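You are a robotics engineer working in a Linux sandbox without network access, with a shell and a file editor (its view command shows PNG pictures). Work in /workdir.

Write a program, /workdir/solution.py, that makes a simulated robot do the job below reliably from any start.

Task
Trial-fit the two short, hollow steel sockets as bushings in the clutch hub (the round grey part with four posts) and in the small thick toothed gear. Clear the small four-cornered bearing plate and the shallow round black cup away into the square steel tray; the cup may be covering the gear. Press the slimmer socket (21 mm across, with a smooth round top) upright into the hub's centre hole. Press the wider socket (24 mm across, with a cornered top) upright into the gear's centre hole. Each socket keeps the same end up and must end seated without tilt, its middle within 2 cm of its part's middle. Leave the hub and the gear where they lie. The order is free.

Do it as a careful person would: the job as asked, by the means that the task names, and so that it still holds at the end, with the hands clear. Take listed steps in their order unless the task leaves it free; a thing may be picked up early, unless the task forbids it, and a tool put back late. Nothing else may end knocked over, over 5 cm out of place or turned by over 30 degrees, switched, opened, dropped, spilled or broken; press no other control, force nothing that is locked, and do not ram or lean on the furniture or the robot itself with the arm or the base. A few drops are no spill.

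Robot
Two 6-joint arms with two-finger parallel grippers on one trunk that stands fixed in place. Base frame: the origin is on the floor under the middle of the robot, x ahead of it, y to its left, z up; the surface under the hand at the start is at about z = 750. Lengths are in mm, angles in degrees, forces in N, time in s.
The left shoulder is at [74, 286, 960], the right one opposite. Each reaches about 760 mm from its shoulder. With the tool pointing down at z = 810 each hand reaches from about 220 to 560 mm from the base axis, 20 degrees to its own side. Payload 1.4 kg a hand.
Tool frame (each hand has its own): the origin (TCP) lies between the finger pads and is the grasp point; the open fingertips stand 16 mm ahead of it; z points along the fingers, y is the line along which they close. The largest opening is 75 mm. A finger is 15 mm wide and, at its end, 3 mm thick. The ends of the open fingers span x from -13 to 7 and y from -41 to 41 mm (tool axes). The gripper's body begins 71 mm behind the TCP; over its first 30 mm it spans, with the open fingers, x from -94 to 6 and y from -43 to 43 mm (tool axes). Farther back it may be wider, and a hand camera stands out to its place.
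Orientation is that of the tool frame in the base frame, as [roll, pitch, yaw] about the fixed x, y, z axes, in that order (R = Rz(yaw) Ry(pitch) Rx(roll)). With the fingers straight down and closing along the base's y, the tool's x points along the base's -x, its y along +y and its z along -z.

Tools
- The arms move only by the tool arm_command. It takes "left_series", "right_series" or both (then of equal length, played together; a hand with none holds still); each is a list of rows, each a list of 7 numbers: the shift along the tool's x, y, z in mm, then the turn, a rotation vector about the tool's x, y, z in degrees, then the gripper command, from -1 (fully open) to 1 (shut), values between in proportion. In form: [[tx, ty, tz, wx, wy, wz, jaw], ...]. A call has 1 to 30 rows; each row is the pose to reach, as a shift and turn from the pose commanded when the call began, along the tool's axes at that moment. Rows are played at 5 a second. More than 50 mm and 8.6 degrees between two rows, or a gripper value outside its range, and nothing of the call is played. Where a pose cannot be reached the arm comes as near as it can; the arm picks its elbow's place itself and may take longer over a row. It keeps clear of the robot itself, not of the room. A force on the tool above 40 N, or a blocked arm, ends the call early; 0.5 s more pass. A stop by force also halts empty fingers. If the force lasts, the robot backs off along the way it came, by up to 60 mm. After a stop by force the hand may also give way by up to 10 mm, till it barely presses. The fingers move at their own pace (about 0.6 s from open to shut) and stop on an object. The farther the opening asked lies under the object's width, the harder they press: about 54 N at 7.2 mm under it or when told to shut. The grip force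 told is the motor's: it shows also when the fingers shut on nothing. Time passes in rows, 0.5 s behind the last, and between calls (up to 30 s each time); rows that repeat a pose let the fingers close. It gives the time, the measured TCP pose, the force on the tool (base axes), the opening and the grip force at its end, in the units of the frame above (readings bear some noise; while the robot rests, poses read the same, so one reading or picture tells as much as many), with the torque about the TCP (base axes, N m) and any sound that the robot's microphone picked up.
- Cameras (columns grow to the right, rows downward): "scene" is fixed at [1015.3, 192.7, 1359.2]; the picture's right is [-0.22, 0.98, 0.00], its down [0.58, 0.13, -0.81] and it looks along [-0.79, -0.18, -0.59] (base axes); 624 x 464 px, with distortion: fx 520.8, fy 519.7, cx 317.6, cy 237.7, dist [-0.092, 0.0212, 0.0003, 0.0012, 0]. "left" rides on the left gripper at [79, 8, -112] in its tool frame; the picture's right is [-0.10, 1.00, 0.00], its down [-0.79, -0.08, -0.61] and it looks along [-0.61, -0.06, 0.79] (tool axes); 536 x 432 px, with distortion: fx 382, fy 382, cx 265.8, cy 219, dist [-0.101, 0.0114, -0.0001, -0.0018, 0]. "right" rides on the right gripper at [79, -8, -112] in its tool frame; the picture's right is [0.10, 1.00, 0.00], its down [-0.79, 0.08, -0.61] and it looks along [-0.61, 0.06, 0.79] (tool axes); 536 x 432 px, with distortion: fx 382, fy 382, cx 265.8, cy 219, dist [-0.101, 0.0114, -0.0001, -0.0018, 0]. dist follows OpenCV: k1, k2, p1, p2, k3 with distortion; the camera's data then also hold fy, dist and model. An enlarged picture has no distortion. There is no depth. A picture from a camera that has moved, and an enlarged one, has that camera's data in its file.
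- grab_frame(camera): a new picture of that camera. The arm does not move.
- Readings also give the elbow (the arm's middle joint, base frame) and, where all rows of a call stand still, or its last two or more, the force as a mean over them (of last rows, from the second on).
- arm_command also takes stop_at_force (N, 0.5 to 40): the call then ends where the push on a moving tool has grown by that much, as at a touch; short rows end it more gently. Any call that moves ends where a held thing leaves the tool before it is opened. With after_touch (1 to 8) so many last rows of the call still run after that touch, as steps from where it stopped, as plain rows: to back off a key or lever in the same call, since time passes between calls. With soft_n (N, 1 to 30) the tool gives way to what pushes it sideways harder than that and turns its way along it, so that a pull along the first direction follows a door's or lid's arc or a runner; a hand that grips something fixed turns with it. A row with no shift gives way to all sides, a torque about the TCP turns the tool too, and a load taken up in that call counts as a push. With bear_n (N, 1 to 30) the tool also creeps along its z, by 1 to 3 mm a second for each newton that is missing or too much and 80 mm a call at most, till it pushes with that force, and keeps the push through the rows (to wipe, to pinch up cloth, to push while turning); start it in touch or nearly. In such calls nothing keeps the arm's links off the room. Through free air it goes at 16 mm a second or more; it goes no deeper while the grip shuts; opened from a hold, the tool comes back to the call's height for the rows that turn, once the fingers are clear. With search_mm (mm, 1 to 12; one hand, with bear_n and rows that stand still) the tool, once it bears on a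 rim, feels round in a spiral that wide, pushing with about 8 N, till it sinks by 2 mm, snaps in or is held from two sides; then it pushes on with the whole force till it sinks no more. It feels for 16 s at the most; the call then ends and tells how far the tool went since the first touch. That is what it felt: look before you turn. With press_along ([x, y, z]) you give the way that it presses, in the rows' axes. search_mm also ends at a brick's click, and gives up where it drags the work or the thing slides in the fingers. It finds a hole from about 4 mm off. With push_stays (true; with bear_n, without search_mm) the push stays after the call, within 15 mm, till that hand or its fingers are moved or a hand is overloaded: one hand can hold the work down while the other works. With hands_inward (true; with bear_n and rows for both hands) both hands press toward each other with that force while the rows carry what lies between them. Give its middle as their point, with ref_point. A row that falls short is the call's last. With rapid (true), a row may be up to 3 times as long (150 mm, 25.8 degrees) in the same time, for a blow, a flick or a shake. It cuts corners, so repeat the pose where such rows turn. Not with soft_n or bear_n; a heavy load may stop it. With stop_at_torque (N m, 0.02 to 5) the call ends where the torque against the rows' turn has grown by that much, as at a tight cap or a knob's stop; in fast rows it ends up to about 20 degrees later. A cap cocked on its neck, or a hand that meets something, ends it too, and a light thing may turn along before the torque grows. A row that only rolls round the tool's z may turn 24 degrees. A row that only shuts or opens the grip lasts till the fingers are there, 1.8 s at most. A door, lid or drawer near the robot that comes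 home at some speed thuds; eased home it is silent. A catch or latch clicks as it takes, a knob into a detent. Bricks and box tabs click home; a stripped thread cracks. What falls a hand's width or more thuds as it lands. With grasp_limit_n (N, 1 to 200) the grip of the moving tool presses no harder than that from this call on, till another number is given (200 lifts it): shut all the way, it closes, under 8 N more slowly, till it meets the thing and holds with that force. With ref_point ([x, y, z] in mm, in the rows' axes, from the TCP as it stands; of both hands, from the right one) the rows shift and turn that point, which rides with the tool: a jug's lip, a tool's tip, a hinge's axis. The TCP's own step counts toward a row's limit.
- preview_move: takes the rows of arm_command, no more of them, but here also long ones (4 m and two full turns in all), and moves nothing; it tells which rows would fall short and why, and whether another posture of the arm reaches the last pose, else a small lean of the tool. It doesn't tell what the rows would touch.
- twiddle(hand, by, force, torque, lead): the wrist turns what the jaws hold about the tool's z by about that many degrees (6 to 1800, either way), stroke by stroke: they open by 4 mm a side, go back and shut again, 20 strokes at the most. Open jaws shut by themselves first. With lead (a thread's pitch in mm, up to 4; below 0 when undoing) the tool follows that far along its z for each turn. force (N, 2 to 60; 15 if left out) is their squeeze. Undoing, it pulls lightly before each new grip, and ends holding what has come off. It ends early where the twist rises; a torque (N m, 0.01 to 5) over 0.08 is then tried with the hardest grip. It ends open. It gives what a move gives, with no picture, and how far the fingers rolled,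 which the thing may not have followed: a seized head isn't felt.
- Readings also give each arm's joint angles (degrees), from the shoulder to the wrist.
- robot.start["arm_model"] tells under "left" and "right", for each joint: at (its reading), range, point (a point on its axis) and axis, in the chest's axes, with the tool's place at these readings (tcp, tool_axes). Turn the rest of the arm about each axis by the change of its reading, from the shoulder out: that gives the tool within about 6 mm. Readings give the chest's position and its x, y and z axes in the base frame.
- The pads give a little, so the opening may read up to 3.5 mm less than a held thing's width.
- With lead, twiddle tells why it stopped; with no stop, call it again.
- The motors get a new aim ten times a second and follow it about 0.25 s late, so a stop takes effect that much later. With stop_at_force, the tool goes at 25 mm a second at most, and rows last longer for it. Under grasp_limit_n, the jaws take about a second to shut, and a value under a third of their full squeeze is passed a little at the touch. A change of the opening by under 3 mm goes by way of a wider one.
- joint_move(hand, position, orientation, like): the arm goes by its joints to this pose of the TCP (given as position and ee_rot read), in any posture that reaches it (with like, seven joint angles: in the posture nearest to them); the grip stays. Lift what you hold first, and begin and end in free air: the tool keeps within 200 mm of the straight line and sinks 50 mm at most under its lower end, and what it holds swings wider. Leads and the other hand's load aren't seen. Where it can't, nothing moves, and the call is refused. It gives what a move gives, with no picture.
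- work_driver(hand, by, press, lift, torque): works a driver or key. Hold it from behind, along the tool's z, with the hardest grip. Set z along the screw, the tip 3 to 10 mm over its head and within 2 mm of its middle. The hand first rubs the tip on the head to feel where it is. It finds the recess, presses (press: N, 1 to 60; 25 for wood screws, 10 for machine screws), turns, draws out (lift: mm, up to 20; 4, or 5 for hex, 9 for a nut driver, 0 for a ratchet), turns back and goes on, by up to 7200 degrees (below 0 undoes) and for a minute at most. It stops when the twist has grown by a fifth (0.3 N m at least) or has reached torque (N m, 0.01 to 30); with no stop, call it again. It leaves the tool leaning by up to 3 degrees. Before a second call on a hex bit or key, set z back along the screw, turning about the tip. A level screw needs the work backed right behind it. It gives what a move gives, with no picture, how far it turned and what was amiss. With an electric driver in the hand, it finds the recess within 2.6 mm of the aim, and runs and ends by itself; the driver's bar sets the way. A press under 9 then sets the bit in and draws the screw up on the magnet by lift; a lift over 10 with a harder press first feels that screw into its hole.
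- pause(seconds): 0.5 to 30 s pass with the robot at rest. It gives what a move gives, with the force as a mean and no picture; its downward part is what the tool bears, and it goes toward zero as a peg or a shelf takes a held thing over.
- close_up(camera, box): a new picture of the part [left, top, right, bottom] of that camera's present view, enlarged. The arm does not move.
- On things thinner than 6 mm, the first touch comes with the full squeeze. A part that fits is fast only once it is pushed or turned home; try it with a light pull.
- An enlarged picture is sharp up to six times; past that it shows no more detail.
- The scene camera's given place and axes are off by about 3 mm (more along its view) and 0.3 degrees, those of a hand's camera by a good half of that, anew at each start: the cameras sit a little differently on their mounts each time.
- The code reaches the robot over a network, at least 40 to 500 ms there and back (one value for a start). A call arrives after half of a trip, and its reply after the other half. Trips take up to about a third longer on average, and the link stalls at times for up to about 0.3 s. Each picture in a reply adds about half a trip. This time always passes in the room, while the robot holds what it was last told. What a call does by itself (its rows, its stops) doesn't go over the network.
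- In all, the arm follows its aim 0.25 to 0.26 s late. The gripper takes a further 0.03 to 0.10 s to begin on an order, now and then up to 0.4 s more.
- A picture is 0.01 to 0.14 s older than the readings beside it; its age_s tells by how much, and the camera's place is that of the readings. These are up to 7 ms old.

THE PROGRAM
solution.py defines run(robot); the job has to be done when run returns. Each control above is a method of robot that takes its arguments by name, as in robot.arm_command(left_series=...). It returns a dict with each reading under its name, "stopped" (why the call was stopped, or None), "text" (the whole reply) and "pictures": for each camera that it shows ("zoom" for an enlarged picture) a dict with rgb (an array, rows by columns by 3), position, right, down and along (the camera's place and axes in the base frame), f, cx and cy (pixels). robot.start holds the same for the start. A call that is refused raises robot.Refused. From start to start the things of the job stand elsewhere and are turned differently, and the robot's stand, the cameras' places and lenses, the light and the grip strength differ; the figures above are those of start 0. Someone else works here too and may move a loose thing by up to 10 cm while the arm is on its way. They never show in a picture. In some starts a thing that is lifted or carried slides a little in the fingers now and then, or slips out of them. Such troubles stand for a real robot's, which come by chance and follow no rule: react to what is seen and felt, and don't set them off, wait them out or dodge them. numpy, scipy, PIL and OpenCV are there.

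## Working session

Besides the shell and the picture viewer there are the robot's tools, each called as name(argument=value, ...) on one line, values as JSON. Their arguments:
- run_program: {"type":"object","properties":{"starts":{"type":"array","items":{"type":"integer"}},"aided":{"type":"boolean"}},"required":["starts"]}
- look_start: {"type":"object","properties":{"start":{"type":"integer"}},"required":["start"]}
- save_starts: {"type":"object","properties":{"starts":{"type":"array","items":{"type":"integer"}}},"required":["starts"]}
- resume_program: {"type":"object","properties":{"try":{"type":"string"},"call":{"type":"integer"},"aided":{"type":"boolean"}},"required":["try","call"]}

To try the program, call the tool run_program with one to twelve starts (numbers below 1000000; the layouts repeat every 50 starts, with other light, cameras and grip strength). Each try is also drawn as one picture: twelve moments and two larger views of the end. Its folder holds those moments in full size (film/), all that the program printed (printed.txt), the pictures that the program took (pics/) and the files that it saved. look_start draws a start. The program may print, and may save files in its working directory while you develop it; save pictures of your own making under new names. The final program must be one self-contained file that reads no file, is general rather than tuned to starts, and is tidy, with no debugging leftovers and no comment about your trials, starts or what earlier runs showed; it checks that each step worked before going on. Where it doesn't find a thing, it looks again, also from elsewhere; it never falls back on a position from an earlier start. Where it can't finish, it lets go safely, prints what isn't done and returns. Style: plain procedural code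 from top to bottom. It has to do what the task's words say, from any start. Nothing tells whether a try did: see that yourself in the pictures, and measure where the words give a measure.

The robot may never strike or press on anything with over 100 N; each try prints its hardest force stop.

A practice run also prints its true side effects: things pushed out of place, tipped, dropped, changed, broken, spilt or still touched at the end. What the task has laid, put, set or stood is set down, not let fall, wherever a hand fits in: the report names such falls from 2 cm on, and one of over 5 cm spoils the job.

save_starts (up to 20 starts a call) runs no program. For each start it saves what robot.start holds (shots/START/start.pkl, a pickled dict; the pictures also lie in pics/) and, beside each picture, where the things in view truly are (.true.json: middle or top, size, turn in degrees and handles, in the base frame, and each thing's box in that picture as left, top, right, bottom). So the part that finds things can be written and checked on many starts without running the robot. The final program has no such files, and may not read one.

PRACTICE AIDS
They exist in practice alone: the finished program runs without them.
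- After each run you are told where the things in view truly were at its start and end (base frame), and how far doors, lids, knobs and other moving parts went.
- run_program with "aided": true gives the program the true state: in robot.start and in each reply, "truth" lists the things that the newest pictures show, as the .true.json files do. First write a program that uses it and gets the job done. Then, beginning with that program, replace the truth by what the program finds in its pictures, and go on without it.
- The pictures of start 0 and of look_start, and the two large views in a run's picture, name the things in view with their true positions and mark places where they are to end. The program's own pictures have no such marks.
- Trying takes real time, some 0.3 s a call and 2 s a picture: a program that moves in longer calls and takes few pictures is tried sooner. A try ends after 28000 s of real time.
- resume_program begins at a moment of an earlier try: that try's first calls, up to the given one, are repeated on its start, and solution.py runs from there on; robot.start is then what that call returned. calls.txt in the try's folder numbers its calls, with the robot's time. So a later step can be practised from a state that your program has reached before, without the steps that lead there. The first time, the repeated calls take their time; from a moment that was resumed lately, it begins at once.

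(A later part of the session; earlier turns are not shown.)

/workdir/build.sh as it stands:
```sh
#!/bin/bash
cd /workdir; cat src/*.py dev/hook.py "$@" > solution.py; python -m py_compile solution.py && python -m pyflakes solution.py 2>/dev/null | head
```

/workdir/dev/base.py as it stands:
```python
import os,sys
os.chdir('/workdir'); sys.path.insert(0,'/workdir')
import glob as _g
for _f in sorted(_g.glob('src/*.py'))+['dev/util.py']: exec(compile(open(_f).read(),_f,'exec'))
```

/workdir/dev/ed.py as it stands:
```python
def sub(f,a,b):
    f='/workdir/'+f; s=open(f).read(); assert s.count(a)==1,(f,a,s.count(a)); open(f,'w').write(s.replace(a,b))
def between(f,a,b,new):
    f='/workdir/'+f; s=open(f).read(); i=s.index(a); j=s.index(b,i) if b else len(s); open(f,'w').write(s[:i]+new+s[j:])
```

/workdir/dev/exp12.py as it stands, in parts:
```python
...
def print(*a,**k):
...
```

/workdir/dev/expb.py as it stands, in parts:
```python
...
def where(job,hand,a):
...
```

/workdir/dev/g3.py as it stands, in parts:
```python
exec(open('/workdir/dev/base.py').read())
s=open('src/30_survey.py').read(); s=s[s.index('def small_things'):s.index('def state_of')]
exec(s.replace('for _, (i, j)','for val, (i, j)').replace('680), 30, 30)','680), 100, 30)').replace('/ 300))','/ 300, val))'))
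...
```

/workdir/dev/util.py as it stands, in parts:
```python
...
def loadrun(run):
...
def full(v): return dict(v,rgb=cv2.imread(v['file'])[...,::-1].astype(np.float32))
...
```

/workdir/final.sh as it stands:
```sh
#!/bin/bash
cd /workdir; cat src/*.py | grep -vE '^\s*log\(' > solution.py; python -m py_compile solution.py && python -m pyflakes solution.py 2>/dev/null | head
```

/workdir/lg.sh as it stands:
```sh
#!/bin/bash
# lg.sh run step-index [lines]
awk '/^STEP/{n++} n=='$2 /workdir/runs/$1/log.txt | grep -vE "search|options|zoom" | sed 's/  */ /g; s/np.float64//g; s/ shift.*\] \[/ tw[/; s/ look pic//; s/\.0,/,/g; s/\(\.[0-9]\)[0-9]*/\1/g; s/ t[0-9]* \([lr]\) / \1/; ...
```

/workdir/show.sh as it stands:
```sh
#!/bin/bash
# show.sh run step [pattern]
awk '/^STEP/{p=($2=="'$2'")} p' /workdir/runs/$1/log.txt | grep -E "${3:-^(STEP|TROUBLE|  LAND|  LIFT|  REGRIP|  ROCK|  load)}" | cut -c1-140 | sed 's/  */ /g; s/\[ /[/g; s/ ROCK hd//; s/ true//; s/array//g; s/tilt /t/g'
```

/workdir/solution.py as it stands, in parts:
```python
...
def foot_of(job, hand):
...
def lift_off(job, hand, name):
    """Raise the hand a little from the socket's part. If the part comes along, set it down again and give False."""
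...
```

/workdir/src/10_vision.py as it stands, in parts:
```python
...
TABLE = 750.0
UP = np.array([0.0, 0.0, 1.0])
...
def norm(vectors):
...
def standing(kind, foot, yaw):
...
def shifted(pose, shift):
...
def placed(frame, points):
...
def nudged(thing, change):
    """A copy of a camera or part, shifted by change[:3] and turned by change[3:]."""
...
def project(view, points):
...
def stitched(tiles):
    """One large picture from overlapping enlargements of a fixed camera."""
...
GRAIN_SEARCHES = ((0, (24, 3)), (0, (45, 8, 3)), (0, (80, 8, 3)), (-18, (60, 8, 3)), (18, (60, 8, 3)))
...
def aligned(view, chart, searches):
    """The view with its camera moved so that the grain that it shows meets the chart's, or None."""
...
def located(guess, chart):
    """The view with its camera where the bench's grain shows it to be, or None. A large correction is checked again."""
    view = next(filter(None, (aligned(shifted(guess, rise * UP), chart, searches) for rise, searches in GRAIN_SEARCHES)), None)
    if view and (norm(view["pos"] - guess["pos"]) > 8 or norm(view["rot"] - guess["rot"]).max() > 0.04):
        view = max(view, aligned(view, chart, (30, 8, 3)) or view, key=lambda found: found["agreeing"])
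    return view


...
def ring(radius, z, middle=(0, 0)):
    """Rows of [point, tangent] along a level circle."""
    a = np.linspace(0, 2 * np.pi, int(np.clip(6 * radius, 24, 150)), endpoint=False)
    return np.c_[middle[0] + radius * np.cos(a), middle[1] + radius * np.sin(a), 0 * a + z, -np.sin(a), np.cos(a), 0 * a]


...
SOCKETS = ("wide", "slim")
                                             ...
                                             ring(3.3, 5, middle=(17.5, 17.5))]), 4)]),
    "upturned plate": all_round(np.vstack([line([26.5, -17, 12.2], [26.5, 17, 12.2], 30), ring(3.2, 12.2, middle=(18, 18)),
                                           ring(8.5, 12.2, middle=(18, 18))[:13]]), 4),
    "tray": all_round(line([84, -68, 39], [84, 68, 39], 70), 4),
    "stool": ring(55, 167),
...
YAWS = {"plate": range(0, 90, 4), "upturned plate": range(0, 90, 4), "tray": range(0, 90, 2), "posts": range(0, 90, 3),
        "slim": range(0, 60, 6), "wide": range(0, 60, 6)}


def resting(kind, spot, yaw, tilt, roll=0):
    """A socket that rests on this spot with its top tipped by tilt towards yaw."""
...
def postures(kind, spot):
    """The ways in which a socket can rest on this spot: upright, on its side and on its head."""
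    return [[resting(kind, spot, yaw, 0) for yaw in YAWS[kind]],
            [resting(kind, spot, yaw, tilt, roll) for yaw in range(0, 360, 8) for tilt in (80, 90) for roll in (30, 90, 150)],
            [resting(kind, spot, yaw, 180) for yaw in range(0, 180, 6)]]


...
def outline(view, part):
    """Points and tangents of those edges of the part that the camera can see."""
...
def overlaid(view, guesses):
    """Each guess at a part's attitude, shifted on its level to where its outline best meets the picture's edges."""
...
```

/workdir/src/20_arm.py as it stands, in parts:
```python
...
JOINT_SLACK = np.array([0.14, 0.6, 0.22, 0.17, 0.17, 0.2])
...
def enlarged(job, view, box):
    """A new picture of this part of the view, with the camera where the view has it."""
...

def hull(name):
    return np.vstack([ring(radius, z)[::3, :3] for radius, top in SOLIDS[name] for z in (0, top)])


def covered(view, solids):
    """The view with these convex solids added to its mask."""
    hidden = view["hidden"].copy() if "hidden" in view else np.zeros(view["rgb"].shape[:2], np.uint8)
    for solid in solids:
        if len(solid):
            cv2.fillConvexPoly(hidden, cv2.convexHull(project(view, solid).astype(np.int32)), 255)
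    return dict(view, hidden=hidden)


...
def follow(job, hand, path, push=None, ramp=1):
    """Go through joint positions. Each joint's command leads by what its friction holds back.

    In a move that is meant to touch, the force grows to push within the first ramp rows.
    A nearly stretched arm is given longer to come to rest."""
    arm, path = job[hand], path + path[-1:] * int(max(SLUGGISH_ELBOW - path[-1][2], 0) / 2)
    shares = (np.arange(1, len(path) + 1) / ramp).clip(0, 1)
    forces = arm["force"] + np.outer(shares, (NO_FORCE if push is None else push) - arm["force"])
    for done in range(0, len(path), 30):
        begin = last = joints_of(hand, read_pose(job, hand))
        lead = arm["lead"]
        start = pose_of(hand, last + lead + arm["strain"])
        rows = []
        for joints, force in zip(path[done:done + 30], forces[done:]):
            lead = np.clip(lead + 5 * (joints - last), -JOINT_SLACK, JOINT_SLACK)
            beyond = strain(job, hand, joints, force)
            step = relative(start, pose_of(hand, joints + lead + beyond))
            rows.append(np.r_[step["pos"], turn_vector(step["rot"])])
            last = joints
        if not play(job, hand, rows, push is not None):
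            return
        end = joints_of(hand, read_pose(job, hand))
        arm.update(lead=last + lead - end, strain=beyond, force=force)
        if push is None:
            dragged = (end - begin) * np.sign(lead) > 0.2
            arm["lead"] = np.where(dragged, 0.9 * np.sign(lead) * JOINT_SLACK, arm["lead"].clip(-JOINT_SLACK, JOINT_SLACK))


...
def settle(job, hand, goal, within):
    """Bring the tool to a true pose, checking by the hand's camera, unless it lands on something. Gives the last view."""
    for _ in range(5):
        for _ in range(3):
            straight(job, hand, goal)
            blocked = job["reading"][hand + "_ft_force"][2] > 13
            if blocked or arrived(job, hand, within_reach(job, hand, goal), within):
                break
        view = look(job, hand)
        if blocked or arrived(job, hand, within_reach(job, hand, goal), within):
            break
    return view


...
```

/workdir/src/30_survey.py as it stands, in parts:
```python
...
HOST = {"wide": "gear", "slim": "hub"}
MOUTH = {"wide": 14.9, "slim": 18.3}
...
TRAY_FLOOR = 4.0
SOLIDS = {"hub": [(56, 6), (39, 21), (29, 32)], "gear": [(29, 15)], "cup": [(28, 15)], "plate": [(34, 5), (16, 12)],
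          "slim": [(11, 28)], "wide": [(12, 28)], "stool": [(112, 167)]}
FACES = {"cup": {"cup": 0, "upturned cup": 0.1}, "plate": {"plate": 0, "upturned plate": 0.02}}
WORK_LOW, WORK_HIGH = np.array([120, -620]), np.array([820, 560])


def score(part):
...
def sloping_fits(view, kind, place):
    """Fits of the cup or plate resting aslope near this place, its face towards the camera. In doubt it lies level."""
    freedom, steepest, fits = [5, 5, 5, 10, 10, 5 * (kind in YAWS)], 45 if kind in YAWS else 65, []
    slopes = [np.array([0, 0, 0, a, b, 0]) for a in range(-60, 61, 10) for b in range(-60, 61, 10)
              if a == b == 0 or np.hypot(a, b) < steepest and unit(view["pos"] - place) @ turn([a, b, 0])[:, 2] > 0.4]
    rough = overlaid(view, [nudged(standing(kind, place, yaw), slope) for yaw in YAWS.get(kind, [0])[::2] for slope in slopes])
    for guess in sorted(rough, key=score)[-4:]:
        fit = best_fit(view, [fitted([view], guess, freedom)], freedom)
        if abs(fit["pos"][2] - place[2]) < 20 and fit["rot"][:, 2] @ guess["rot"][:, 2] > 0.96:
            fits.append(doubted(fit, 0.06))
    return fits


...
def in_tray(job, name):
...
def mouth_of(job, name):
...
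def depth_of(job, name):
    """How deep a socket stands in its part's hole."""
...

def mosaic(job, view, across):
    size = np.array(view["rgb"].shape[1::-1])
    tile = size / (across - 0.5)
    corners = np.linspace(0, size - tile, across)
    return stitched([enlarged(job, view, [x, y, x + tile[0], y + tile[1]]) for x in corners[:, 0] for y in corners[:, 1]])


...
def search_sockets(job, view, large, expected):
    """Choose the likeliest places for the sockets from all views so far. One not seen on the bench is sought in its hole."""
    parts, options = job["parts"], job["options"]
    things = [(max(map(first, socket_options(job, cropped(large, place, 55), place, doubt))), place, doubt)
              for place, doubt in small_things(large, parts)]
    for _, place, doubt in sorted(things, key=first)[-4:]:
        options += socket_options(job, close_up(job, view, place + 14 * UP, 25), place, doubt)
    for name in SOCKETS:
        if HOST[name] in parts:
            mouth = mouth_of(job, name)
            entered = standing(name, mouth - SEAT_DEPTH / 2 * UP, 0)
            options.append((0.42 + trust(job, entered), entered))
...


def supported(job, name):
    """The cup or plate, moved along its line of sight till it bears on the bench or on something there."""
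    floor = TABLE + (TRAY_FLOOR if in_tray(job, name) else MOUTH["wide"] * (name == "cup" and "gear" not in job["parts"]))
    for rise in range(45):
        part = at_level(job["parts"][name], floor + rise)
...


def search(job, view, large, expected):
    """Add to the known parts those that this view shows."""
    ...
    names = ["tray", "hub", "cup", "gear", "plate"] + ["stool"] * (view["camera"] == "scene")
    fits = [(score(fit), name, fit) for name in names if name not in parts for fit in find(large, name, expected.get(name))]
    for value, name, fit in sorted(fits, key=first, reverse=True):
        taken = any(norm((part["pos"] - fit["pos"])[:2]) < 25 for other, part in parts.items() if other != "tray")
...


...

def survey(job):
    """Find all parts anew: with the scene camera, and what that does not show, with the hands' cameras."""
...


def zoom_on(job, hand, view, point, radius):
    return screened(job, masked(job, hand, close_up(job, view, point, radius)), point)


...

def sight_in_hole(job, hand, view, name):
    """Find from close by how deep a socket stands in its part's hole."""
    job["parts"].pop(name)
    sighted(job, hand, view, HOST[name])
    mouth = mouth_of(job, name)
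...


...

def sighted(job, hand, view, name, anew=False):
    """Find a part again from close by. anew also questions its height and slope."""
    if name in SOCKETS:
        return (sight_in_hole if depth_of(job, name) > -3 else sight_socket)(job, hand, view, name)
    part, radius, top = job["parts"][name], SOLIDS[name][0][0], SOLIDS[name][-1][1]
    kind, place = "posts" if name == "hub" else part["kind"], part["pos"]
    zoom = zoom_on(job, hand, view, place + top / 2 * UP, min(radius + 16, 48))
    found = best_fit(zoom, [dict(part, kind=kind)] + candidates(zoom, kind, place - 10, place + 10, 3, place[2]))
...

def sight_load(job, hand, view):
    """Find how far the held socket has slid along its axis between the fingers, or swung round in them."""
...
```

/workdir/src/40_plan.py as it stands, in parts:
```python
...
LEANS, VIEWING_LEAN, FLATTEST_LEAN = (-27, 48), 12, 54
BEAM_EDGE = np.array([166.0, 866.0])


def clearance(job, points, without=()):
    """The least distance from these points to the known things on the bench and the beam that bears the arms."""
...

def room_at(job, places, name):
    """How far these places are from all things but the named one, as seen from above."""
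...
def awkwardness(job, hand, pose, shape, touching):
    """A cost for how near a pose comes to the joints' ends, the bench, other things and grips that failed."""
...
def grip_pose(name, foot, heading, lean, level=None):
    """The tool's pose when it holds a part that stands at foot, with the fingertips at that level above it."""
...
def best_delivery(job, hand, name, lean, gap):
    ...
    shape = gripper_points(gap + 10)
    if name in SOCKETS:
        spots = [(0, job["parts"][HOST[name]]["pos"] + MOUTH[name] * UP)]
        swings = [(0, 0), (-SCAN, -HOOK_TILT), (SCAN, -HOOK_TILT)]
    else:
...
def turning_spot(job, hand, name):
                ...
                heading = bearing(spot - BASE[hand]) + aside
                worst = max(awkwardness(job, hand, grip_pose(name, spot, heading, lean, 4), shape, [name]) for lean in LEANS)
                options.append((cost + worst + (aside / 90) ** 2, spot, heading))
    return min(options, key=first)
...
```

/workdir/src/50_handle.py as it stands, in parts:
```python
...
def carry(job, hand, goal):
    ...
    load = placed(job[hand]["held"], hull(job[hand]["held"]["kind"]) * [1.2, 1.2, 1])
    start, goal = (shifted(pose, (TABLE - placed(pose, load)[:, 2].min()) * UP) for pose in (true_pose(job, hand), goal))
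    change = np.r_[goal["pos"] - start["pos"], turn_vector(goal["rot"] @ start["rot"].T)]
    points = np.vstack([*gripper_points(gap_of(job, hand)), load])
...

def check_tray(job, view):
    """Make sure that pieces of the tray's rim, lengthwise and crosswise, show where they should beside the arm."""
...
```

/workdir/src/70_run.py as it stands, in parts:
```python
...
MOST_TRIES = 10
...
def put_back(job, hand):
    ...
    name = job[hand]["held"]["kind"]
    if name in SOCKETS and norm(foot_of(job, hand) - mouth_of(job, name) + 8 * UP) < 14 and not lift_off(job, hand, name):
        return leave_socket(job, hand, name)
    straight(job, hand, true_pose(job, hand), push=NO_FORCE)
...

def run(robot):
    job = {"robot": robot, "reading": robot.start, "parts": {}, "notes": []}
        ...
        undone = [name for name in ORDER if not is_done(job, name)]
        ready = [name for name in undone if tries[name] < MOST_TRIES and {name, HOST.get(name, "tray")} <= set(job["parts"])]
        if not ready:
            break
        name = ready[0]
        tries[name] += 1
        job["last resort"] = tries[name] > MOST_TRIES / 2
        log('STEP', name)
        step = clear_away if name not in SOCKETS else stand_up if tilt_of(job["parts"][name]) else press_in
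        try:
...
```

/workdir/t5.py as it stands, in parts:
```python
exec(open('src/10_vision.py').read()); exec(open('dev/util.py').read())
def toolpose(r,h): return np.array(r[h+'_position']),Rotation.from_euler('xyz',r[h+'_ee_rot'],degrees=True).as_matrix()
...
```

```bash
cd /workdir && cat > /tmp/e.py <<'E'
exec(open('/workdir/dev/ed.py').read())
def cut(f,a,b):
    f='/workdir/'+f; s=open(f).read(); i=s.index(a); j=s.index(b,i); open(f,'w').write(s[:i]+s[j:]); return s[i:j]
v,a,s,p,h,r='src/10_vision.py','src/20_arm.py','src/30_survey.py','src/40_plan.py','src/50_handle.py','src/70_run.py'
sub(v,'''    view = next(filter(None, (aligned(shifted(guess, rise * UP), chart, searches) for rise, searches in GRAIN_SEARCHES)), None)
''','''    views = (aligned(shifted(guess, rise * UP), chart, searches) for rise, searches in GRAIN_SEARCHES)
    view = next(filter(None, views), None)
''')
sub(v,'''    return np.c_[middle[0] + radius * np.cos(a), middle[1] + radius * np.sin(a), 0 * a + z, -np.sin(a), np.cos(a), 0 * a]
''','''    cos, sin = np.cos(a), np.sin(a)
    return np.c_[middle[0] + radius * cos, middle[1] + radius * sin, 0 * a + z, -sin, cos, 0 * a]
''')
sub(v,'''12.2], 30), ring(3.2, 12.2, middle=(18, 18)),
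''','''12.2], 30),
                                           ring(3.2, 12.2, middle=(18, 18)),
''')
sub(v,'''            [resting(kind, spot, yaw, tilt, roll) for yaw in range(0, 360, 8) for''','''            [resting(kind, spot, yaw, tilt, roll)
             for yaw in range(0, 360, 8) for''')
sub(a,'''            arm["lead"] = np.where(dragged, 0.9 * np.sign(lead) * JOINT_SLACK, arm["lead"].clip(-JOINT_SLACK, JOINT_SLACK))
''','''            arm["lead"] = JOINT_SLACK * np.where(dragged, 0.9 * np.sign(lead), np.clip(arm["lead"] / JOINT_SLACK, -1, 1))
''')
sub(a,'''"""Bring the tool to a true pose, checking by the hand's camera, unless it lands on something. Gives the last view."""''','''"""Bring the tool to a true pose, checking by its camera, unless it lands on something. Gives the last view."""''')
sub(s,'''    rough = overlaid(view, [nudged(standing(kind, place, yaw), slope) for yaw in YAWS.get(kind, [0])[::2] for slope in slopes])
''','''    rough = overlaid(view, [nudged(standing(kind, place, yaw), slope)
                            for yaw in YAWS.get(kind, [0])[::2] for slope in slopes])
''')
sub(s,'''    return stitched([enlarged(job, view, [x, y, x + tile[0], y + tile[1]]) for x in corners[:, 0] for y in corners[:, 1]])
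''','''    return stitched([enlarged(job, view, [x, y, x + tile[0], y + tile[1]]) for x, y in itertools.product(*corners.T)])
''')
sub(s,'"""Choose the likeliest places for the sockets from all views so far. One not seen on the bench is sought in its hole."""','"""Choose the sockets\' likeliest places from all views so far. One not seen on the bench is sought in its hole."""')
sub(s,'''    floor = TABLE + (TRAY_FLOOR if in_tray(job, name) else MOUTH["wide"] * (name == "cup" and "gear" not in job["parts"]))
''','''    on_gear = name == "cup" and "gear" not in job["parts"]
    floor = TABLE + (TRAY_FLOOR if in_tray(job, name) else MOUTH["wide"] * on_gear)
''')
sub(s,'''    fits = [(score(fit), name, fit) for name in names if name not in parts for fit in''','''    fits = [(score(fit), name, fit) for name in names if name not in parts
            for fit in''')
sub(p,'''                worst = max(awkwardness(job, hand, grip_pose(name, spot, heading, lean, 4), shape, [name]) for lean in LEANS)
''','''                poses = [grip_pose(name, spot, heading, lean, 4) for lean in LEANS]
                worst = max(awkwardness(job, hand, pose, shape, [name]) for pose in poses)
''')
sub(h,'''    start, goal = (shifted(pose, (TABLE - placed(pose, load)[:, 2].min()) * UP) for pose''','''    start, goal = (shifted(pose, (TABLE - placed(pose, load)[:, 2].min()) * UP)
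                   for pose''')
sub(r,'''    if name in SOCKETS and norm(foot_of(job, hand) - mouth_of(job, name) + 8 * UP) < 14 and not lift_off(job, hand, name):
''','''    at_hole = name in SOCKETS and norm(foot_of(job, hand) - mouth_of(job, name) + 8 * UP) < 14
    if at_hole and not lift_off(job, hand, name):
''')
# order
solids=cut(s,'SOLIDS = {','FACES = ')
hull=cut(a,'def hull(','def covered(')
sub(v,'''        "slim": range(0, 60, 6), "wide": range(0, 60, 6)}


''','''        "slim": range(0, 60, 6), "wide": range(0, 60, 6)}
'''+solids+'\n\n'+hull.replace('def hull(name):\n','def hull(name):\n    """Points round the cylinders, each given by radius and height, that a part fills."""\n'))
cl=cut(p,'def clearance(','def room_at(')
beam=cut(p,'BEAM_EDGE =','\n\n'); sub(p,'54\n\n\n\n','54\n\n\n')
sub(s,'def mosaic(',cl+'def mosaic(')
sub(s,'np.array([820, 560])\n','np.array([820, 560])\n'+beam+'\n')
sv=cut(s,'def survey(','def zoom_on(').replace(' search(',' add_parts(')
sub(s,'def search(job','def add_parts(job')
sub(r,'def run(',sv+'def run(')
sg=cut(s,'def sighted(','def sight_load(')
sp=sg.replace('def sighted(','def sight_part(').replace('''    if name in SOCKETS:
        return (sight_in_hole if depth_of(job, name) > -3 else sight_socket)(job, hand, view, name)
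''','').replace('Find a part again','Find a part other than a socket again')
sub(s,'def sight_in_hole(',sp+'def sight_in_hole(')
sub(s,'    sighted(job, hand, view, HOST[name])','    sight_part(job, hand, view, HOST[name])')
sub(s,'def sight_load(','''def sighted(job, hand, view, name, anew=False):
    if name not in SOCKETS:
        return sight_part(job, hand, view, name, anew)
    return (sight_in_hole if depth_of(job, name) > -3 else sight_socket)(job, hand, view, name)


def sight_load(''')
between(r,'        ready = [','        name = ready[0]','''        ready = [name for name in undone
                 if tries[name] < MOST_TRIES and {name, HOST.get(name, "tray")} <= set(job["parts"])]
        if undone and not ready and job["notes"]:
            job["notes"].clear()
            continue
        if not ready:
            break
''')
E
python /tmp/e.py; ./final.sh; awk 'length>120{print FILENAME": "FNR": "length": "$0}' solution.py; python -m pycodestyle --max-line-length=120 solution.py 2>&1 | head; ./build.sh
```

```text
solution.py: 746: 121:             arm["lead"] = JOINT_SLACK * np.where(dragged, 0.9 * np.sign(lead), np.clip(arm["lead"] / JOINT_SLACK, -1, 1))
python3.13: No module named pycodestyle
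```

```bash
cd /workdir && cat > /tmp/e.py <<'E'
exec(open('/workdir/dev/ed.py').read())
sub('src/20_arm.py','np.clip(arm["lead"] / JOINT_SLACK, -1, 1))','(arm["lead"] / JOINT_SLACK).clip(-1, 1))')
E
python /tmp/e.py; ./build.sh
```

```text
(no output)
```

run_program(starts=[70,71,72,73,74,75,76,77])

```text
start 70: the program ran to its end; ended at 575 s after 376 calls; force stops 0; side effects: none; picture: runs/043_start70/film.png
truly, at the start (base frame, mm): clutch lifter plate middle [650.0, -31.0, 756.0], turned -90.0 degrees; steel soaking tray middle [431.0, 262.0, 770.0], turned 80.0 degrees; socket middle [399.0, -161.0, 764.0], turned 39.0 degrees; clutch hub middle [469.0, 3.0, 766.0], turned 21.0 degrees; oil spinner cup middle [460.0, -160.0, 772.0], turned -90.0 degrees; socket middle [543.0, -240.0, 764.0], turned 45.0 degrees; primary drive gear middle [460.0, -160.0, 757.0], turned -90.0 degrees; wire brush middle [365.0, -520.0, 770.0], turned 88.0 degrees; used clutch spring middle [688.0, -157.0, 762.0], turned -123.0 degrees; low round stool middle [666.0, 303.0, 833.0], turned -90.0 degrees; used clutch spring middle [698.0, -141.0, 762.0], turned -123.0 degrees
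truly, at the end (base frame, mm): clutch lifter plate middle [389.0, 233.0, 760.0], turned -37.0 degrees; steel soaking tray middle [431.0, 262.0, 770.0], turned 80.0 degrees; socket middle [470.0, 2.0, 768.0], turned 27.0 degrees; clutch hub middle [470.0, 2.0, 766.0], turned 27.0 degrees; oil spinner cup middle [466.0, 257.0, 761.0], turned -47.0 degrees; socket middle [461.0, -160.0, 765.0], turned 58.0 degrees; primary drive gear middle [461.0, -160.0, 757.0], turned -89.0 degrees; wire brush middle [365.0, -520.0, 770.0], turned 88.0 degrees; blue plastic scraper middle [474.0, -494.0, 761.0], turned 85.0 degrees; oily grey rag middle [390.0, -800.0, 758.0], its own corners [[451.0, -723.0, 751.0], [485.0, -812.0, 751.0], [361.0, -906.0, 751.0], [301.0, -789.0, 749.0]], 72% lying open
Starting over: the wide socket is not as it was thought to be
All done.
real 801 s, cpu 174, calls 376, pics 239

start 71: the program ran to its end; ended at 551 s after 323 calls; force stops 0; side effects: none; picture: runs/043_start71/film.png
truly, at the start (base frame, mm): clutch lifter plate middle [650.0, -31.0, 756.0], turned -90.0 degrees; steel soaking tray middle [378.0, 212.0, 770.0], turned 5.0 degrees; socket middle [399.0, -18.0, 764.0], turned -122.0 degrees; clutch hub middle [560.0, -20.0, 766.0], turned -90.0 degrees; oil spinner cup middle [460.0, -160.0, 772.0], turned -90.0 degrees; socket middle [398.0, -323.0, 764.0], turned -70.0 degrees; primary drive gear middle [460.0, -160.0, 757.0], turned -90.0 degrees; wire brush middle [365.0, -520.0, 770.0], turned 88.0 degrees; blue plastic scraper middle [474.0, -494.0, 761.0], turned 85.0 degrees; used clutch spring middle [688.0, -157.0, 762.0], turned -123.0 degrees; low round stool middle [666.0, 303.0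, 833.0], turned -90.0 degrees; used clutch spring middle [698.0, -141.0, 762.0], turned -123.0 degrees; used clutch spring middle [708.0, -125.0, 762.0], turned -123.0 degrees
truly, at the end (base frame, mm): clutch lifter plate middle [377.0, 250.0, 760.0], turned -96.0 degrees; steel soaking tray middle [378.0, 212.0, 770.0], turned 5.0 degrees; socket middle [559.0, -21.0, 768.0], turned -136.0 degrees; clutch hub middle [559.0, -21.0, 766.0], turned -91.0 degrees; oil spinner cup middle [383.0, 176.0, 761.0], turned -22.0 degrees; socket middle [460.0, -160.0, 765.0], turned -62.0 degrees; primary drive gear middle [460.0, -160.0, 757.0], turned -91.0 degrees; wire brush middle [365.0, -520.0, 770.0], turned 88.0 degrees; oily grey rag middle [390.0, -800.0, 758.0], its own corners [[451.0, -723.0, 751.0], [485.0, -812.0, 751.0], [361.0, -906.0, 751.0], [301.0, -789.0, 749.0]], 72% lying open; blue plastic scraper middle [474.0, -494.0, 761.0], turned 85.0 degrees
All done.
real 809 s, cpu 162, calls 323, pics 208

start 72: the program ran to its end; ended at 618 s after 361 calls; force stops 0; side effects: none; picture: runs/043_start72/film.png
truly, at the start (base frame, mm): clutch lifter plate middle [600.0, 69.0, 756.0], turned -90.0 degrees; steel soaking tray middle [449.0, 249.0, 770.0], turned -90.0 degrees; socket middle [274.0, 165.0, 764.0], turned 9.0 degrees; clutch hub middle [429.0, 58.0, 766.0], turned -94.0 degrees; oil spinner cup middle [410.0, -60.0, 772.0], turned -90.0 degrees; socket middle [286.0, -255.0, 764.0], turned -12.0 degrees; primary drive gear middle [410.0, -60.0, 757.0], turned -90.0 degrees; wire brush middle [315.0, -420.0, 770.0], turned 88.0 degrees; used clutch spring middle [638.0, -57.0, 762.0], turned -123.0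 degrees; low round stool middle [615.0, 403.0, 833.0], turned -90.0 degrees; used clutch spring middle [648.0, -41.0, 762.0], turned -123.0 degrees; blue plastic scraper middle [424.0, -394.0, 761.0], turned 85.0 degrees
truly, at the end (base frame, mm): clutch lifter plate middle [488.0, 214.0, 760.0], turned -83.0 degrees; steel soaking tray middle [450.0, 249.0, 770.0], turned -90.0 degrees; socket middle [428.0, 59.0, 768.0], turned -3.0 degrees; clutch hub middle [428.0, 59.0, 766.0], turned -93.0 degrees; oil spinner cup middle [411.0, 251.0, 761.0], turned -52.0 degrees; socket middle [411.0, -60.0, 765.0], turned -46.0 degrees; primary drive gear middle [411.0, -60.0, 757.0], turned -91.0 degrees; oily grey rag middle [340.0, -700.0, 758.0], its own corners [[401.0, -623.0, 751.0], [436.0, -712.0, 751.0], [311.0, -806.0, 751.0], [251.0, -689.0, 749.0]], 72% lying open; wire brush middle [315.0, -420.0, 770.0], turned 88.0 degrees; blue plastic scraper middle [424.0, -394.0, 761.0], turned 85.0 degrees; long cover bolt middle [335.0, -890.0, 758.0], turned 166.0 degrees; long cover bolt middle [321.0, -890.0, 758.0], turned -7.0 degrees
All done.
real 838 s, cpu 163, calls 361, pics 221

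start 73: the program ran to its end; ended at 774 s after 394 calls; force stops 0; side effects: none; picture: runs/043_start73/film.png
truly, at the start (base frame, mm): clutch lifter plate middle [650.0, 19.0, 756.0], turned -90.0 degrees; steel soaking tray middle [428.0, 228.0, 770.0], turned 116.0 degrees; socket middle [468.0, 87.0, 764.0], turned 29.0 degrees; clutch hub middle [560.0, 30.0, 766.0], turned -90.0 degrees; oil spinner cup middle [460.0, -110.0, 772.0], turned -90.0 degrees; socket middle [343.0, -236.0, 764.0], turned 24.0 degrees; primary drive gear middle [460.0, -110.0, 757.0], turned -90.0 degrees; wire brush middle [365.0, -470.0, 770.0], turned 88.0 degrees; blue plastic scraper middle [474.0, -444.0, 761.0], turned 85.0 degrees
truly, at the end (base frame, mm): clutch lifter plate middle [408.0, 179.0, 760.0], turned -94.0 degrees; steel soaking tray middle [428.0, 228.0, 770.0], turned 116.0 degrees; socket middle [560.0, 27.0, 768.0], turned 46.0 degrees; clutch hub middle [560.0, 27.0, 766.0], turned -90.0 degrees; oil spinner cup middle [461.0, 245.0, 761.0], turned -37.0 degrees; socket middle [461.0, -110.0, 765.0], turned 5.0 degrees; primary drive gear middle [460.0, -110.0, 757.0], turned -93.0 degrees; wire brush middle [365.0, -470.0, 770.0], turned 88.0 degrees; oily grey rag middle [390.0, -750.0, 758.0], its own corners [[451.0, -673.0, 751.0], [485.0, -762.0, 751.0], [361.0, -856.0, 751.0], [301.0, -739.0, 749.0]], 72% lying open; blue plastic scraper middle [474.0, -444.0, 761.0], turned 85.0 degrees
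Starting over: the fingers did not get round the plate
All done.
real 1062 s, cpu 192, calls 394, pics 246

start 74: the program ran to its end; ended at 573 s after 340 calls; force stops 0; side effects: none; picture: runs/043_start74/film.png
truly, at the start (base frame, mm): clutch lifter plate middle [600.0, -31.0, 756.0], turned -90.0 degrees; steel soaking tray middle [356.0, 229.0, 770.0], turned 153.0 degrees; socket middle [335.0, -11.0, 764.0], turned -36.0 degrees; clutch hub middle [510.0, -20.0, 766.0], turned -90.0 degrees; oil spinner cup middle [410.0, -160.0, 772.0], turned -90.0 degrees; socket middle [386.0, -305.0, 764.0], turned 118.0 degrees; primary drive gear middle [410.0, -160.0, 757.0], turned -90.0 degrees; low round stool middle [616.0, 303.0, 833.0], turned -90.0 degrees; wire brush middle [315.0, -520.0, 770.0], turned 88.0 degrees; small nut middle [654.0, 143.0, 752.0], turned -80.0 degrees; blue plastic scraper middle [424.0, -494.0, 761.0], turned 85.0 degrees
truly, at the end (base frame, mm): clutch lifter plate middle [341.0, 276.0, 760.0], turned -51.0 degrees; steel soaking tray middle [356.0, 229.0, 770.0], turned 153.0 degrees; socket middle [510.0, -21.0, 768.0], turned -89.0 degrees; clutch hub middle [510.0, -21.0, 766.0], turned -89.0 degrees; oil spinner cup middle [339.0, 195.0, 761.0], turned -51.0 degrees; socket middle [411.0, -160.0, 765.0], turned 122.0 degrees; primary drive gear middle [411.0, -160.0, 757.0], turned -91.0 degrees; wire brush middle [315.0, -520.0, 770.0], turned 88.0 degrees; blue plastic scraper middle [424.0, -494.0, 761.0], turned 85.0 degrees; oily grey rag middle [340.0, -800.0, 758.0], its own corners [[401.0, -723.0, 751.0], [435.0, -812.0, 751.0], [311.0, -906.0, 751.0], [251.0, -789.0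, 749.0]], 72% lying open
All done.
real 774 s, cpu 154, calls 340, pics 213

start 75: the program ran to its end; ended at 594 s after 388 calls; force stops 0; side effects: none; picture: runs/043_start75/film.png
truly, at the start (base frame, mm): clutch lifter plate middle [700.0, 19.0, 756.0], turned -90.0 degrees; steel soaking tray middle [449.0, 287.0, 770.0], turned 29.0 degrees; socket middle [394.0, 140.0, 764.0], turned 155.0 degrees; clutch hub middle [505.0, 55.0, 766.0], turned 176.0 degrees; oil spinner cup middle [510.0, -110.0, 772.0], turned -90.0 degrees; socket middle [533.0, -293.0, 764.0], turned -35.0 degrees; primary drive gear middle [510.0, -110.0, 757.0], turned -90.0 degrees; wire brush middle [415.0, -470.0, 770.0], turned 88.0 degrees
truly, at the end (base frame, mm): clutch lifter plate middle [433.0, 237.0, 760.0], turned -40.0 degrees; steel soaking tray middle [449.0, 287.0, 770.0], turned 29.0 degrees; socket middle [506.0, 55.0, 768.0], turned 132.0 degrees; clutch hub middle [506.0, 55.0, 766.0], turned 177.0 degrees; oil spinner cup middle [480.0, 304.0, 761.0], turned -47.0 degrees; socket middle [511.0, -110.0, 765.0], turned -22.0 degrees; primary drive gear middle [511.0, -110.0, 757.0], turned -92.0 degrees; wire brush middle [415.0, -470.0, 770.0], turned 88.0 degrees; oily grey rag middle [440.0, -750.0, 758.0], its own corners [[501.0, -673.0, 751.0], [535.0, -762.0, 751.0], [411.0, -856.0, 751.0], [351.0, -739.0, 749.0]], 72% lying open
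All done.
real 851 s, cpu 186, calls 388, pics 246

start 76: the program ran to its end; ended at 687 s after 426 calls; force stops 0; side effects: none; picture: runs/043_start76/film.png
truly, at the start (base frame, mm): clutch lifter plate middle [550.0, 19.0, 756.0], turned -90.0 degrees; steel soaking tray middle [333.0, 207.0, 770.0], turned 104.0 degrees; socket middle [348.0, -53.0, 764.0], turned 15.0 degrees; clutch hub middle [460.0, 30.0, 766.0], turned -90.0 degrees; oil spinner cup middle [360.0, -110.0, 772.0], turned -90.0 degrees; socket middle [279.0, -75.0, 764.0], turned -177.0 degrees; primary drive gear middle [360.0, -110.0, 757.0], turned -90.0 degrees; wire brush middle [265.0, -470.0, 770.0], turned 88.0 degrees; used clutch spring middle [588.0, -107.0, 762.0], turned -123.0 degrees; low round stool middle [566.0, 353.0, 833.0], turned -90.0 degrees; used clutch spring middle [598.0, -91.0, 762.0], turned -123.0 degrees; small nut middle [604.0, 193.0, 752.0], turned -80.0 degrees; used clutch spring middle [608.0, -75.0, 762.0], turned -123.0 degrees; blue plastic scraper middle [374.0, -444.0, 761.0], turned 85.0 degrees; used clutch spring middle [640.0, -77.0, 770.0], turned -90.0 degrees; black side panel middle [653.0, -149.0, 762.0], turned -90.0 degrees
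truly, at the end (base frame, mm): clutch lifter plate middle [308.0, 162.0, 760.0], turned -61.0 degrees; steel soaking tray middle [333.0, 207.0, 770.0], turned 104.0 degrees; socket middle [460.0, 30.0, 768.0], turned 46.0 degrees; clutch hub middle [460.0, 30.0, 766.0], turned -89.0 degrees; oil spinner cup middle [368.0, 215.0, 761.0], turned -36.0 degrees; socket middle [360.0, -111.0, 765.0], turned 170.0 degrees; primary drive gear middle [361.0, -111.0, 757.0], turned -94.0 degrees; wire brush middle [265.0, -470.0, 770.0], turned 88.0 degrees; oily grey rag middle [290.0, -750.0, 758.0], its own corners [[351.0, -673.0, 751.0], [385.0, -762.0, 751.0], [261.0, -856.0, 751.0], [201.0, -739.0, 749.0]], 72% lying open; blue plastic scraper middle [374.0, -444.0, 761.0], turned 85.0 degrees
Starting over: the tray is not where it was
All done.
real 984 s, cpu 198, calls 426, pics 261

start 77: the program ran to its end; ended at 562 s after 344 calls; force stops 0; side effects: none; picture: runs/043_start77/film.png
truly, at the start (base frame, mm): clutch lifter plate middle [650.0, -31.0, 756.0], turned -90.0 degrees; steel soaking tray middle [419.0, 166.0, 770.0], turned 152.0 degrees; socket middle [326.0, -115.0, 764.0], turned 154.0 degrees; clutch hub middle [560.0, -20.0, 766.0], turned -90.0 degrees; oil spinner cup middle [460.0, -160.0, 772.0], turned -90.0 degrees; socket middle [343.0, -162.0, 764.0], turned -67.0 degrees; primary drive gear middle [460.0, -160.0, 757.0], turned -90.0 degrees; wire brush middle [365.0, -520.0, 770.0], turned 88.0 degrees; low round stool middle [666.0, 303.0, 833.0], turned -90.0 degrees
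truly, at the end (base frame, mm): clutch lifter plate middle [404.0, 213.0, 760.0], turned -42.0 degrees; steel soaking tray middle [419.0, 166.0, 770.0], turned 152.0 degrees; socket middle [561.0, -20.0, 769.0], turned -136.0 degrees; clutch hub middle [561.0, -20.0, 766.0], turned -91.0 degrees; oil spinner cup middle [402.0, 135.0, 761.0], turned -57.0 degrees; socket middle [461.0, -161.0, 765.0], turned -58.0 degrees; primary drive gear middle [461.0, -161.0, 757.0], turned -90.0 degrees; wire brush middle [365.0, -520.0, 770.0], turned 88.0 degrees; oily grey rag middle [390.0, -800.0, 758.0], its own corners [[451.0, -723.0, 751.0], [485.0, -812.0, 751.0], [361.0, -906.0, 751.0], [301.0, -789.0, 749.0]], 72% lying open; blue plastic scraper middle [474.0, -494.0, 761.0], turned 85.0 degrees
All done.
real 850 s, cpu 157, calls 344, pics 217
```

```bash
cd /workdir; grep -h check_tray runs/04[23]_*/log.txt | tr -d '\n' | sed 's/check_tray//g'; echo; grep -B2 check_tray runs/043_start76/log.txt | cut -c1-100; ./lg.sh 043_start73 2 60 | tail -n +9| head -30; grep -hE "ROCK|INHOLE" runs/043_start77/log.txt | tail -12; cat tilts.sh
```

```text
   29 [13 16]   20 [ 9 11]   20 [ 9 11]   28 [13 15]   22 [11 11]   18 [10  8]   24 [11 13]   17 [9 8]   29 [13 16]   18 [13  5]   31 [14 17]   33 [14 19]   23 [13 10]   30 [16 14]   16 [ 6 10]   22 [12 10]   28 [12 16]   29 [14 15]   19 [10  9]   22 [11 11]   29 [14 15]   9 [1 8]   15 [ 2 13]   29 [13 16]   32 [13 19]   21 [10 11]
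    look pic 38 l None tool [371.5 212.3 822.4] [ -0.6 -18.3   0.2] shift [  4.4 -10.9  -1.6] [ 0.8 
    zoom pic 39 scene
  check_tray 9 [1 8]
--
    look pic 80 l None tool [368.6 214.7 823.5] [ -0.5 -18.1   0.1] shift [  4.3 -12.1  -1.4] [ 1.  
    zoom pic 81 scene
  check_tray 15 [ 2 13]
--
    look pic 117 r None tool [309.9 153.7 820.7] [ 61.2 -26.8   0. ] shift [16.5 -8.2 -5.3] [2.3 2.9
    zoom pic 118 scene
  check_tray 29 [13 16]
 67 l 89 tool [638.8 24.1 836.6] [-24.6 -42. -1.3] tw[ 0.5 2.6 -2.1]
 #101 l18 [642.4 21.1 805.1] F [-3.4 1.9 1.2] gap 45.8 
 68 l 91 tool [643.8 19.4 803.4] [-25. -39.5 -0.5] tw[ 0.5 2.6 -2.1]
 sighted plate [652.4 15. 750. ] [ 1.5 -1.9 0. ] [0. 0.] 0.6 yaw 44.4 0
 #104 l17 [644.1 19.3 774.3] F [-3.3 1.1 1.9] gap 45.8 
 70 l 44 tool [645.5 17.3 772.9] [-25.5 -39.5 -0.2] tw[ 0.5 2.6 -2.1]
 #106 l14 [644 21.4 772.1] F [0.1 0.6 1.7] gap 45.8 
 71 l 42 tool [645. 17.7 770.3] [-25.6 -38.9 -0.1] tw[ 0.4 2.6 -2.1]
 #108 l14 [644.6 22.1 772.9] F [4.6 -2.7 -1.1] gap 45.8 
 72 l 40 tool [644.6 17.8 770.5] [-25.6 -38.9 -0.1] tw[ 0.5 2.5 -2.1]
TROUBLE the fingers did not get round the plate
 #110 l22 [632.7 27.7 832.2] F [-0.9 0.2 -1.8] gap 45.8 
 #111 l30 [307.6 429.3 1013.4] F [3.3 1.3 1.7] gap 74.8 
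 #112 l10 [133.4 571.1 1007.3] F [0.7 1 1.7] gap 74.8 
  ROCK hd -24 t6 [ 0.3  0.3 -1. ] ph 5 Fz 16.2 
  ROCK hd -29 t2 [ 0.1  0.2 -0.5] ph -0 Fz 11.2 
  ROCK hd -19 t6 [ 0.6  0.4 -1. ] ph -5 Fz 15.0 
  ROCK hd -14 t2 [ 0.9  0.3 -0.4] ph -1 Fz 14.3 
  ROCK hd -14 t6 [ 0.8  0.2 -3.6] ph 0 Fz 16.1 
  ROCK hd -14 t2 [ 0.9  0.3 -5.7] ph 0 Fz 14.2 
  INHOLE [-0.  -0.  -5.5] 0.85 
  ROCK hd -14 t0 [-0.1 -0.3 -7.6] ph 1 Fz 10.7 
  ROCK hd -14 t0 [-0.1 -0.3 -9.8] ph 1 Fz 9.7 
  ROCK hd -14 t0 [ -0.2  -0.3 -11.6] ph 1 Fz 10.1 
  ROCK hd -14 t0 [ -0.3  -0.3 -12.3] ph 1 Fz 9.4 
  INHOLE [ -0.    0.  -12.5] 0.95 
for r in runs/$1_*; do b=$(basename $r); echo ${b#*start} W: $(./show.sh $b wide "^  (ROCK|REGRIP|LAND)" | awk '{if($1=="LAND")printf "L "; else if($1=="REGRIP")printf "R/%s ",$NF; else printf "%s/%s ", $2, $NF}' | sed 's/t//g' | cut -c1-110) S: $(./show.sh $b slim "^  (ROCK|REGRIP|LAND)" | awk '{if($1=="LAND")printf "L "; else if($1=="REGRIP")printf "R/%s ",$NF; else printf "%s/%s ", $2, $NF}' | sed 's/t//g'| cut -c1-110); done
```

```bash
cd /workdir && cat > dev/depths.py <<'E'
import glob,re,sys
for f in sorted(sum([glob.glob(f'/workdir/runs/{p}_*/log.txt') for p in sys.argv[1:]],[])):
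    out=''
    for l in open(f):
        if l.startswith('STEP') and l.split()[1] in('slim','wide'): out+=' | '+l.split()[1][0].upper()+':'
        m=re.match(r'\s+ROCK hd \S+ t0 \[(.*?)\]',l)
        if m: out+=' %.1f'%-float(m[1].split()[2])
        m=re.match(r'\s+INHOLE \[(.*?)\]',l)
        if m: out+=' (%.1f)'%-float(m[1].split()[2])
    print(f.split('/')[3][9:],out)
E
python dev/depths.py 039 040 041 043
```

```text
108  | W: (12.0) 13.8 13.7 (14.2) | S: | S: | S: | S: | S: | S: | S: (7.7) 13.7 14.7 15.0 (14.4)
139  | W: | W: (14.2) 14.3 14.3 (14.2) | S: (8.0) 14.2 14.5 (14.2)
50  | W: (14.1) 14.3 14.3 (14.0) | S: (5.6) 13.5 14.6 15.1 (14.2)
51  | W: (10.4) 13.1 13.1 (13.7) | S: (6.4) 12.8 14.6 15.0 (14.3)
54  | W: (14.4) 14.7 14.7 (14.4) | S: (6.4) 8.7 12.6 14.3 14.6 (14.3)
55  | W: | W: (7.0) | W: | W: | W: | W: | W: | S: (6.2) 13.1 15.2 15.8 (14.2)
56  | W: (14.6) 14.8 14.9 (14.7) | S: | S: (5.1) 13.5 15.0 15.4 (14.0)
59  | W: (6.3) 13.4 13.4 (13.6) | S: (7.4) 14.5 15.1 (14.2)
108  | W: (14.0) 14.1 14.1 (14.2) | S: | S: (7.4) 12.8 13.9 14.4 (14.4)
51  | W: (9.2) 13.7 13.8 (13.9) | S: (8.3) 13.5 14.7 15.1 (14.3)
52  | W: (9.4) 13.4 13.4 (14.0) | S: (11.0) 14.8 15.3 (14.4)
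55  | W: (10.9) 14.0 14.3 (13.5) | S: (5.6) 12.3 13.9 14.1 (14.3)
57  | W: (14.1) 14.2 14.3 (14.3) | S: (9.5) 14.5 15.1 (14.2)
60  | W: (10.3) 14.0 14.0 (13.8) | S: (7.6) 14.6 15.0 (14.5)
61  | W: (8.9) 14.2 14.3 (14.4) | S: (6.0) 13.5 15.0 15.5 (14.1)
62  | W: | W: (14.0) 14.1 14.2 (14.1) | S: (2.7) 4.8 8.5 16.1 17.0 17.4 (13.9)
57  | W: (13.5) 13.6 13.7 (14.5) | S: (6.1) 8.4 13.6 15.5 16.1 (14.3)
63  | W: (10.6) 14.2 14.3 (15.0) | S: (6.4) 13.3 15.1 15.9 (14.4)
64  | W: (13.6) 14.4 14.4 (14.4) | S: (5.5) 12.5 14.6 15.3 (14.4)
65  | W: (11.0) 14.5 14.6 (14.5) | S: (6.1) 12.1 14.5 14.9 (13.8)
66  | W: (14.4) 14.4 14.5 (14.5) | S: (6.7) 13.9 14.2 (14.1)
67  | W: (12.7) 14.1 14.2 (14.6) | S: (8.8) 14.7 15.2 (14.6)
68  | W: (14.3) 14.4 14.4 (14.1) | S: (7.5) 12.9 14.3 14.4 (14.3)
69  | W: (10.5) 14.3 14.4 (14.5) | S: (9.9) 14.7 15.3 (14.5)
70  | W: | W: (14.0) 14.1 14.1 (13.9) | S: (7.9) 14.9 16.0 16.5 (13.9)
71  | W: (10.4) 14.5 14.5 (14.3) | S: (9.1) 13.6 14.4 (14.3)
72  | W: (9.9) 14.2 14.3 (13.9) | S: (4.8) 13.6 15.0 15.5 (14.2)
73  | W: (14.1) 14.4 14.5 (14.0) | S: (11.1) 14.6 15.0 (14.5)
74  | W: (14.5) 14.7 14.7 (14.5) | S: (6.6) 13.0 14.9 15.4 (14.4)
75  | W: (14.5) 14.6 14.6 (14.4) | S: (8.1) 14.3 14.6 (14.0)
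76  | W: (14.1) 14.2 14.2 (14.0) | S: (4.7) 10.6 14.1 14.4 (14.3)
77  | W: (14.0) 14.1 14.1 (14.1) | S: (5.5) 7.6 9.8 11.6 12.3 (12.5)
```

```bash
cd /workdir && cat > /tmp/b.py <<'E'
exec(open('/workdir/dev/base.py').read())
V,fs=loadrun('043_start76')
ims=[]
for p in (38,39):
    v=full(V[p]); part=V[p]['parts']['tray']
    im=cv2.imread(v['file']); 
    for q in project(v,outline(v,part)[0]): cv2.circle(im,tuple(np.round(q*8).astype(int)),6,(0,255,0),-1,cv2.LINE_AA,3)
    ims.append(cv2.resize(im,(624,464)))
cv2.imwrite('v/a.png',np.hstack(ims))
E
python /tmp/b.py;  ./lg.sh 043_start76 1 60 | tail -n +13| head -22
```

```text
 #37 l5 [353.2 -110.3 823.4] F [-0.1 1.4 1.6] gap 75.0 
 30 l 366 tool [ 364.1 -107.8 817.4] [-53.3 -18.2 -0. ] tw[ 1.4 4.6 -2.8]
 sighted cup [ 365.1 -112.5 764.9] [ 0.4 -0.1 0. ] [0. 0.] 0.8 yaw 0.0 0.4
 #40 l8 [351.7 -111.5 795.6] F [0 -0.2 0.5] gap 75.0 
 32 l 215 tool [ 363.1 -108.5 789.6] [-53.5 -18. 0. ] tw[ 1.4 4.6 -2.8]
 sighted cup [ 365.1 -112.6 764.9] [ 0. -0.1 0. ] [0. 0.] 0.8 yaw 0.0 0.5
 #43 l3 [351.1 -111 794.0] F [-2.5 4.9 1.2] gap 54.4 
 34 l 215 tool [ 362.5 -108.1 788.1] [-53.6 -17.8 0.2] tw[ 1.3 4.6 -2.9]
 #45 l9 [349.6 -108.8 820.4] F [1.3 -1.1 -2.2] gap 54.4 
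 #46 l6 [352 -111 829.2] F [-0.1 -0.2 -1.9] gap 54.4 
 35 l 334 tool [ 361.8 -108.9 822.1] [-53.6 -17.7 0.2] tw[ 1.5 4.8 -2.7]
 #48 l14 [355.8 -6.2 831.2] F [3.2 -3.8 -1.2] gap 54.4 
 36 l 175 tool [364.1 -5. 826.7] [-35.5 -18.4 -0.7] tw[ 1.2 4.5 -2.6]
 #50 l14 [364.2 104.7 827.5] F [4.7 -4.8 -1.6] gap 54.4 
 37 l 165 tool [372.2 107.1 825. ] [-17.2 -18. -0.2] tw[ 0.8 4.2 -2.2]
 #52 l13 [367.5 209.8 824.8] F [2.4 -1.8 -1.2] gap 54.4 
 38 l None tool [371.5 212.3 822.4] [ -0.6 -18.3 0.2] tw[ 0.8 4.2 -2.2]
 check_tray 9 [1 8]
TROUBLE the tray is not where it was
 #55 l5 [367.5 209.9 824.9] F [2.6 -1 -1.8] gap 54.4 
 #56 l5 [367.4 209.8 824.8] F [2.1 -0.7 -1.7] gap 54.4 
 40 l None tool [371.3 212.3 822.3] [ -0.6 -18.3 0.1] tw[ 0.8 4.2 -2.2]
```

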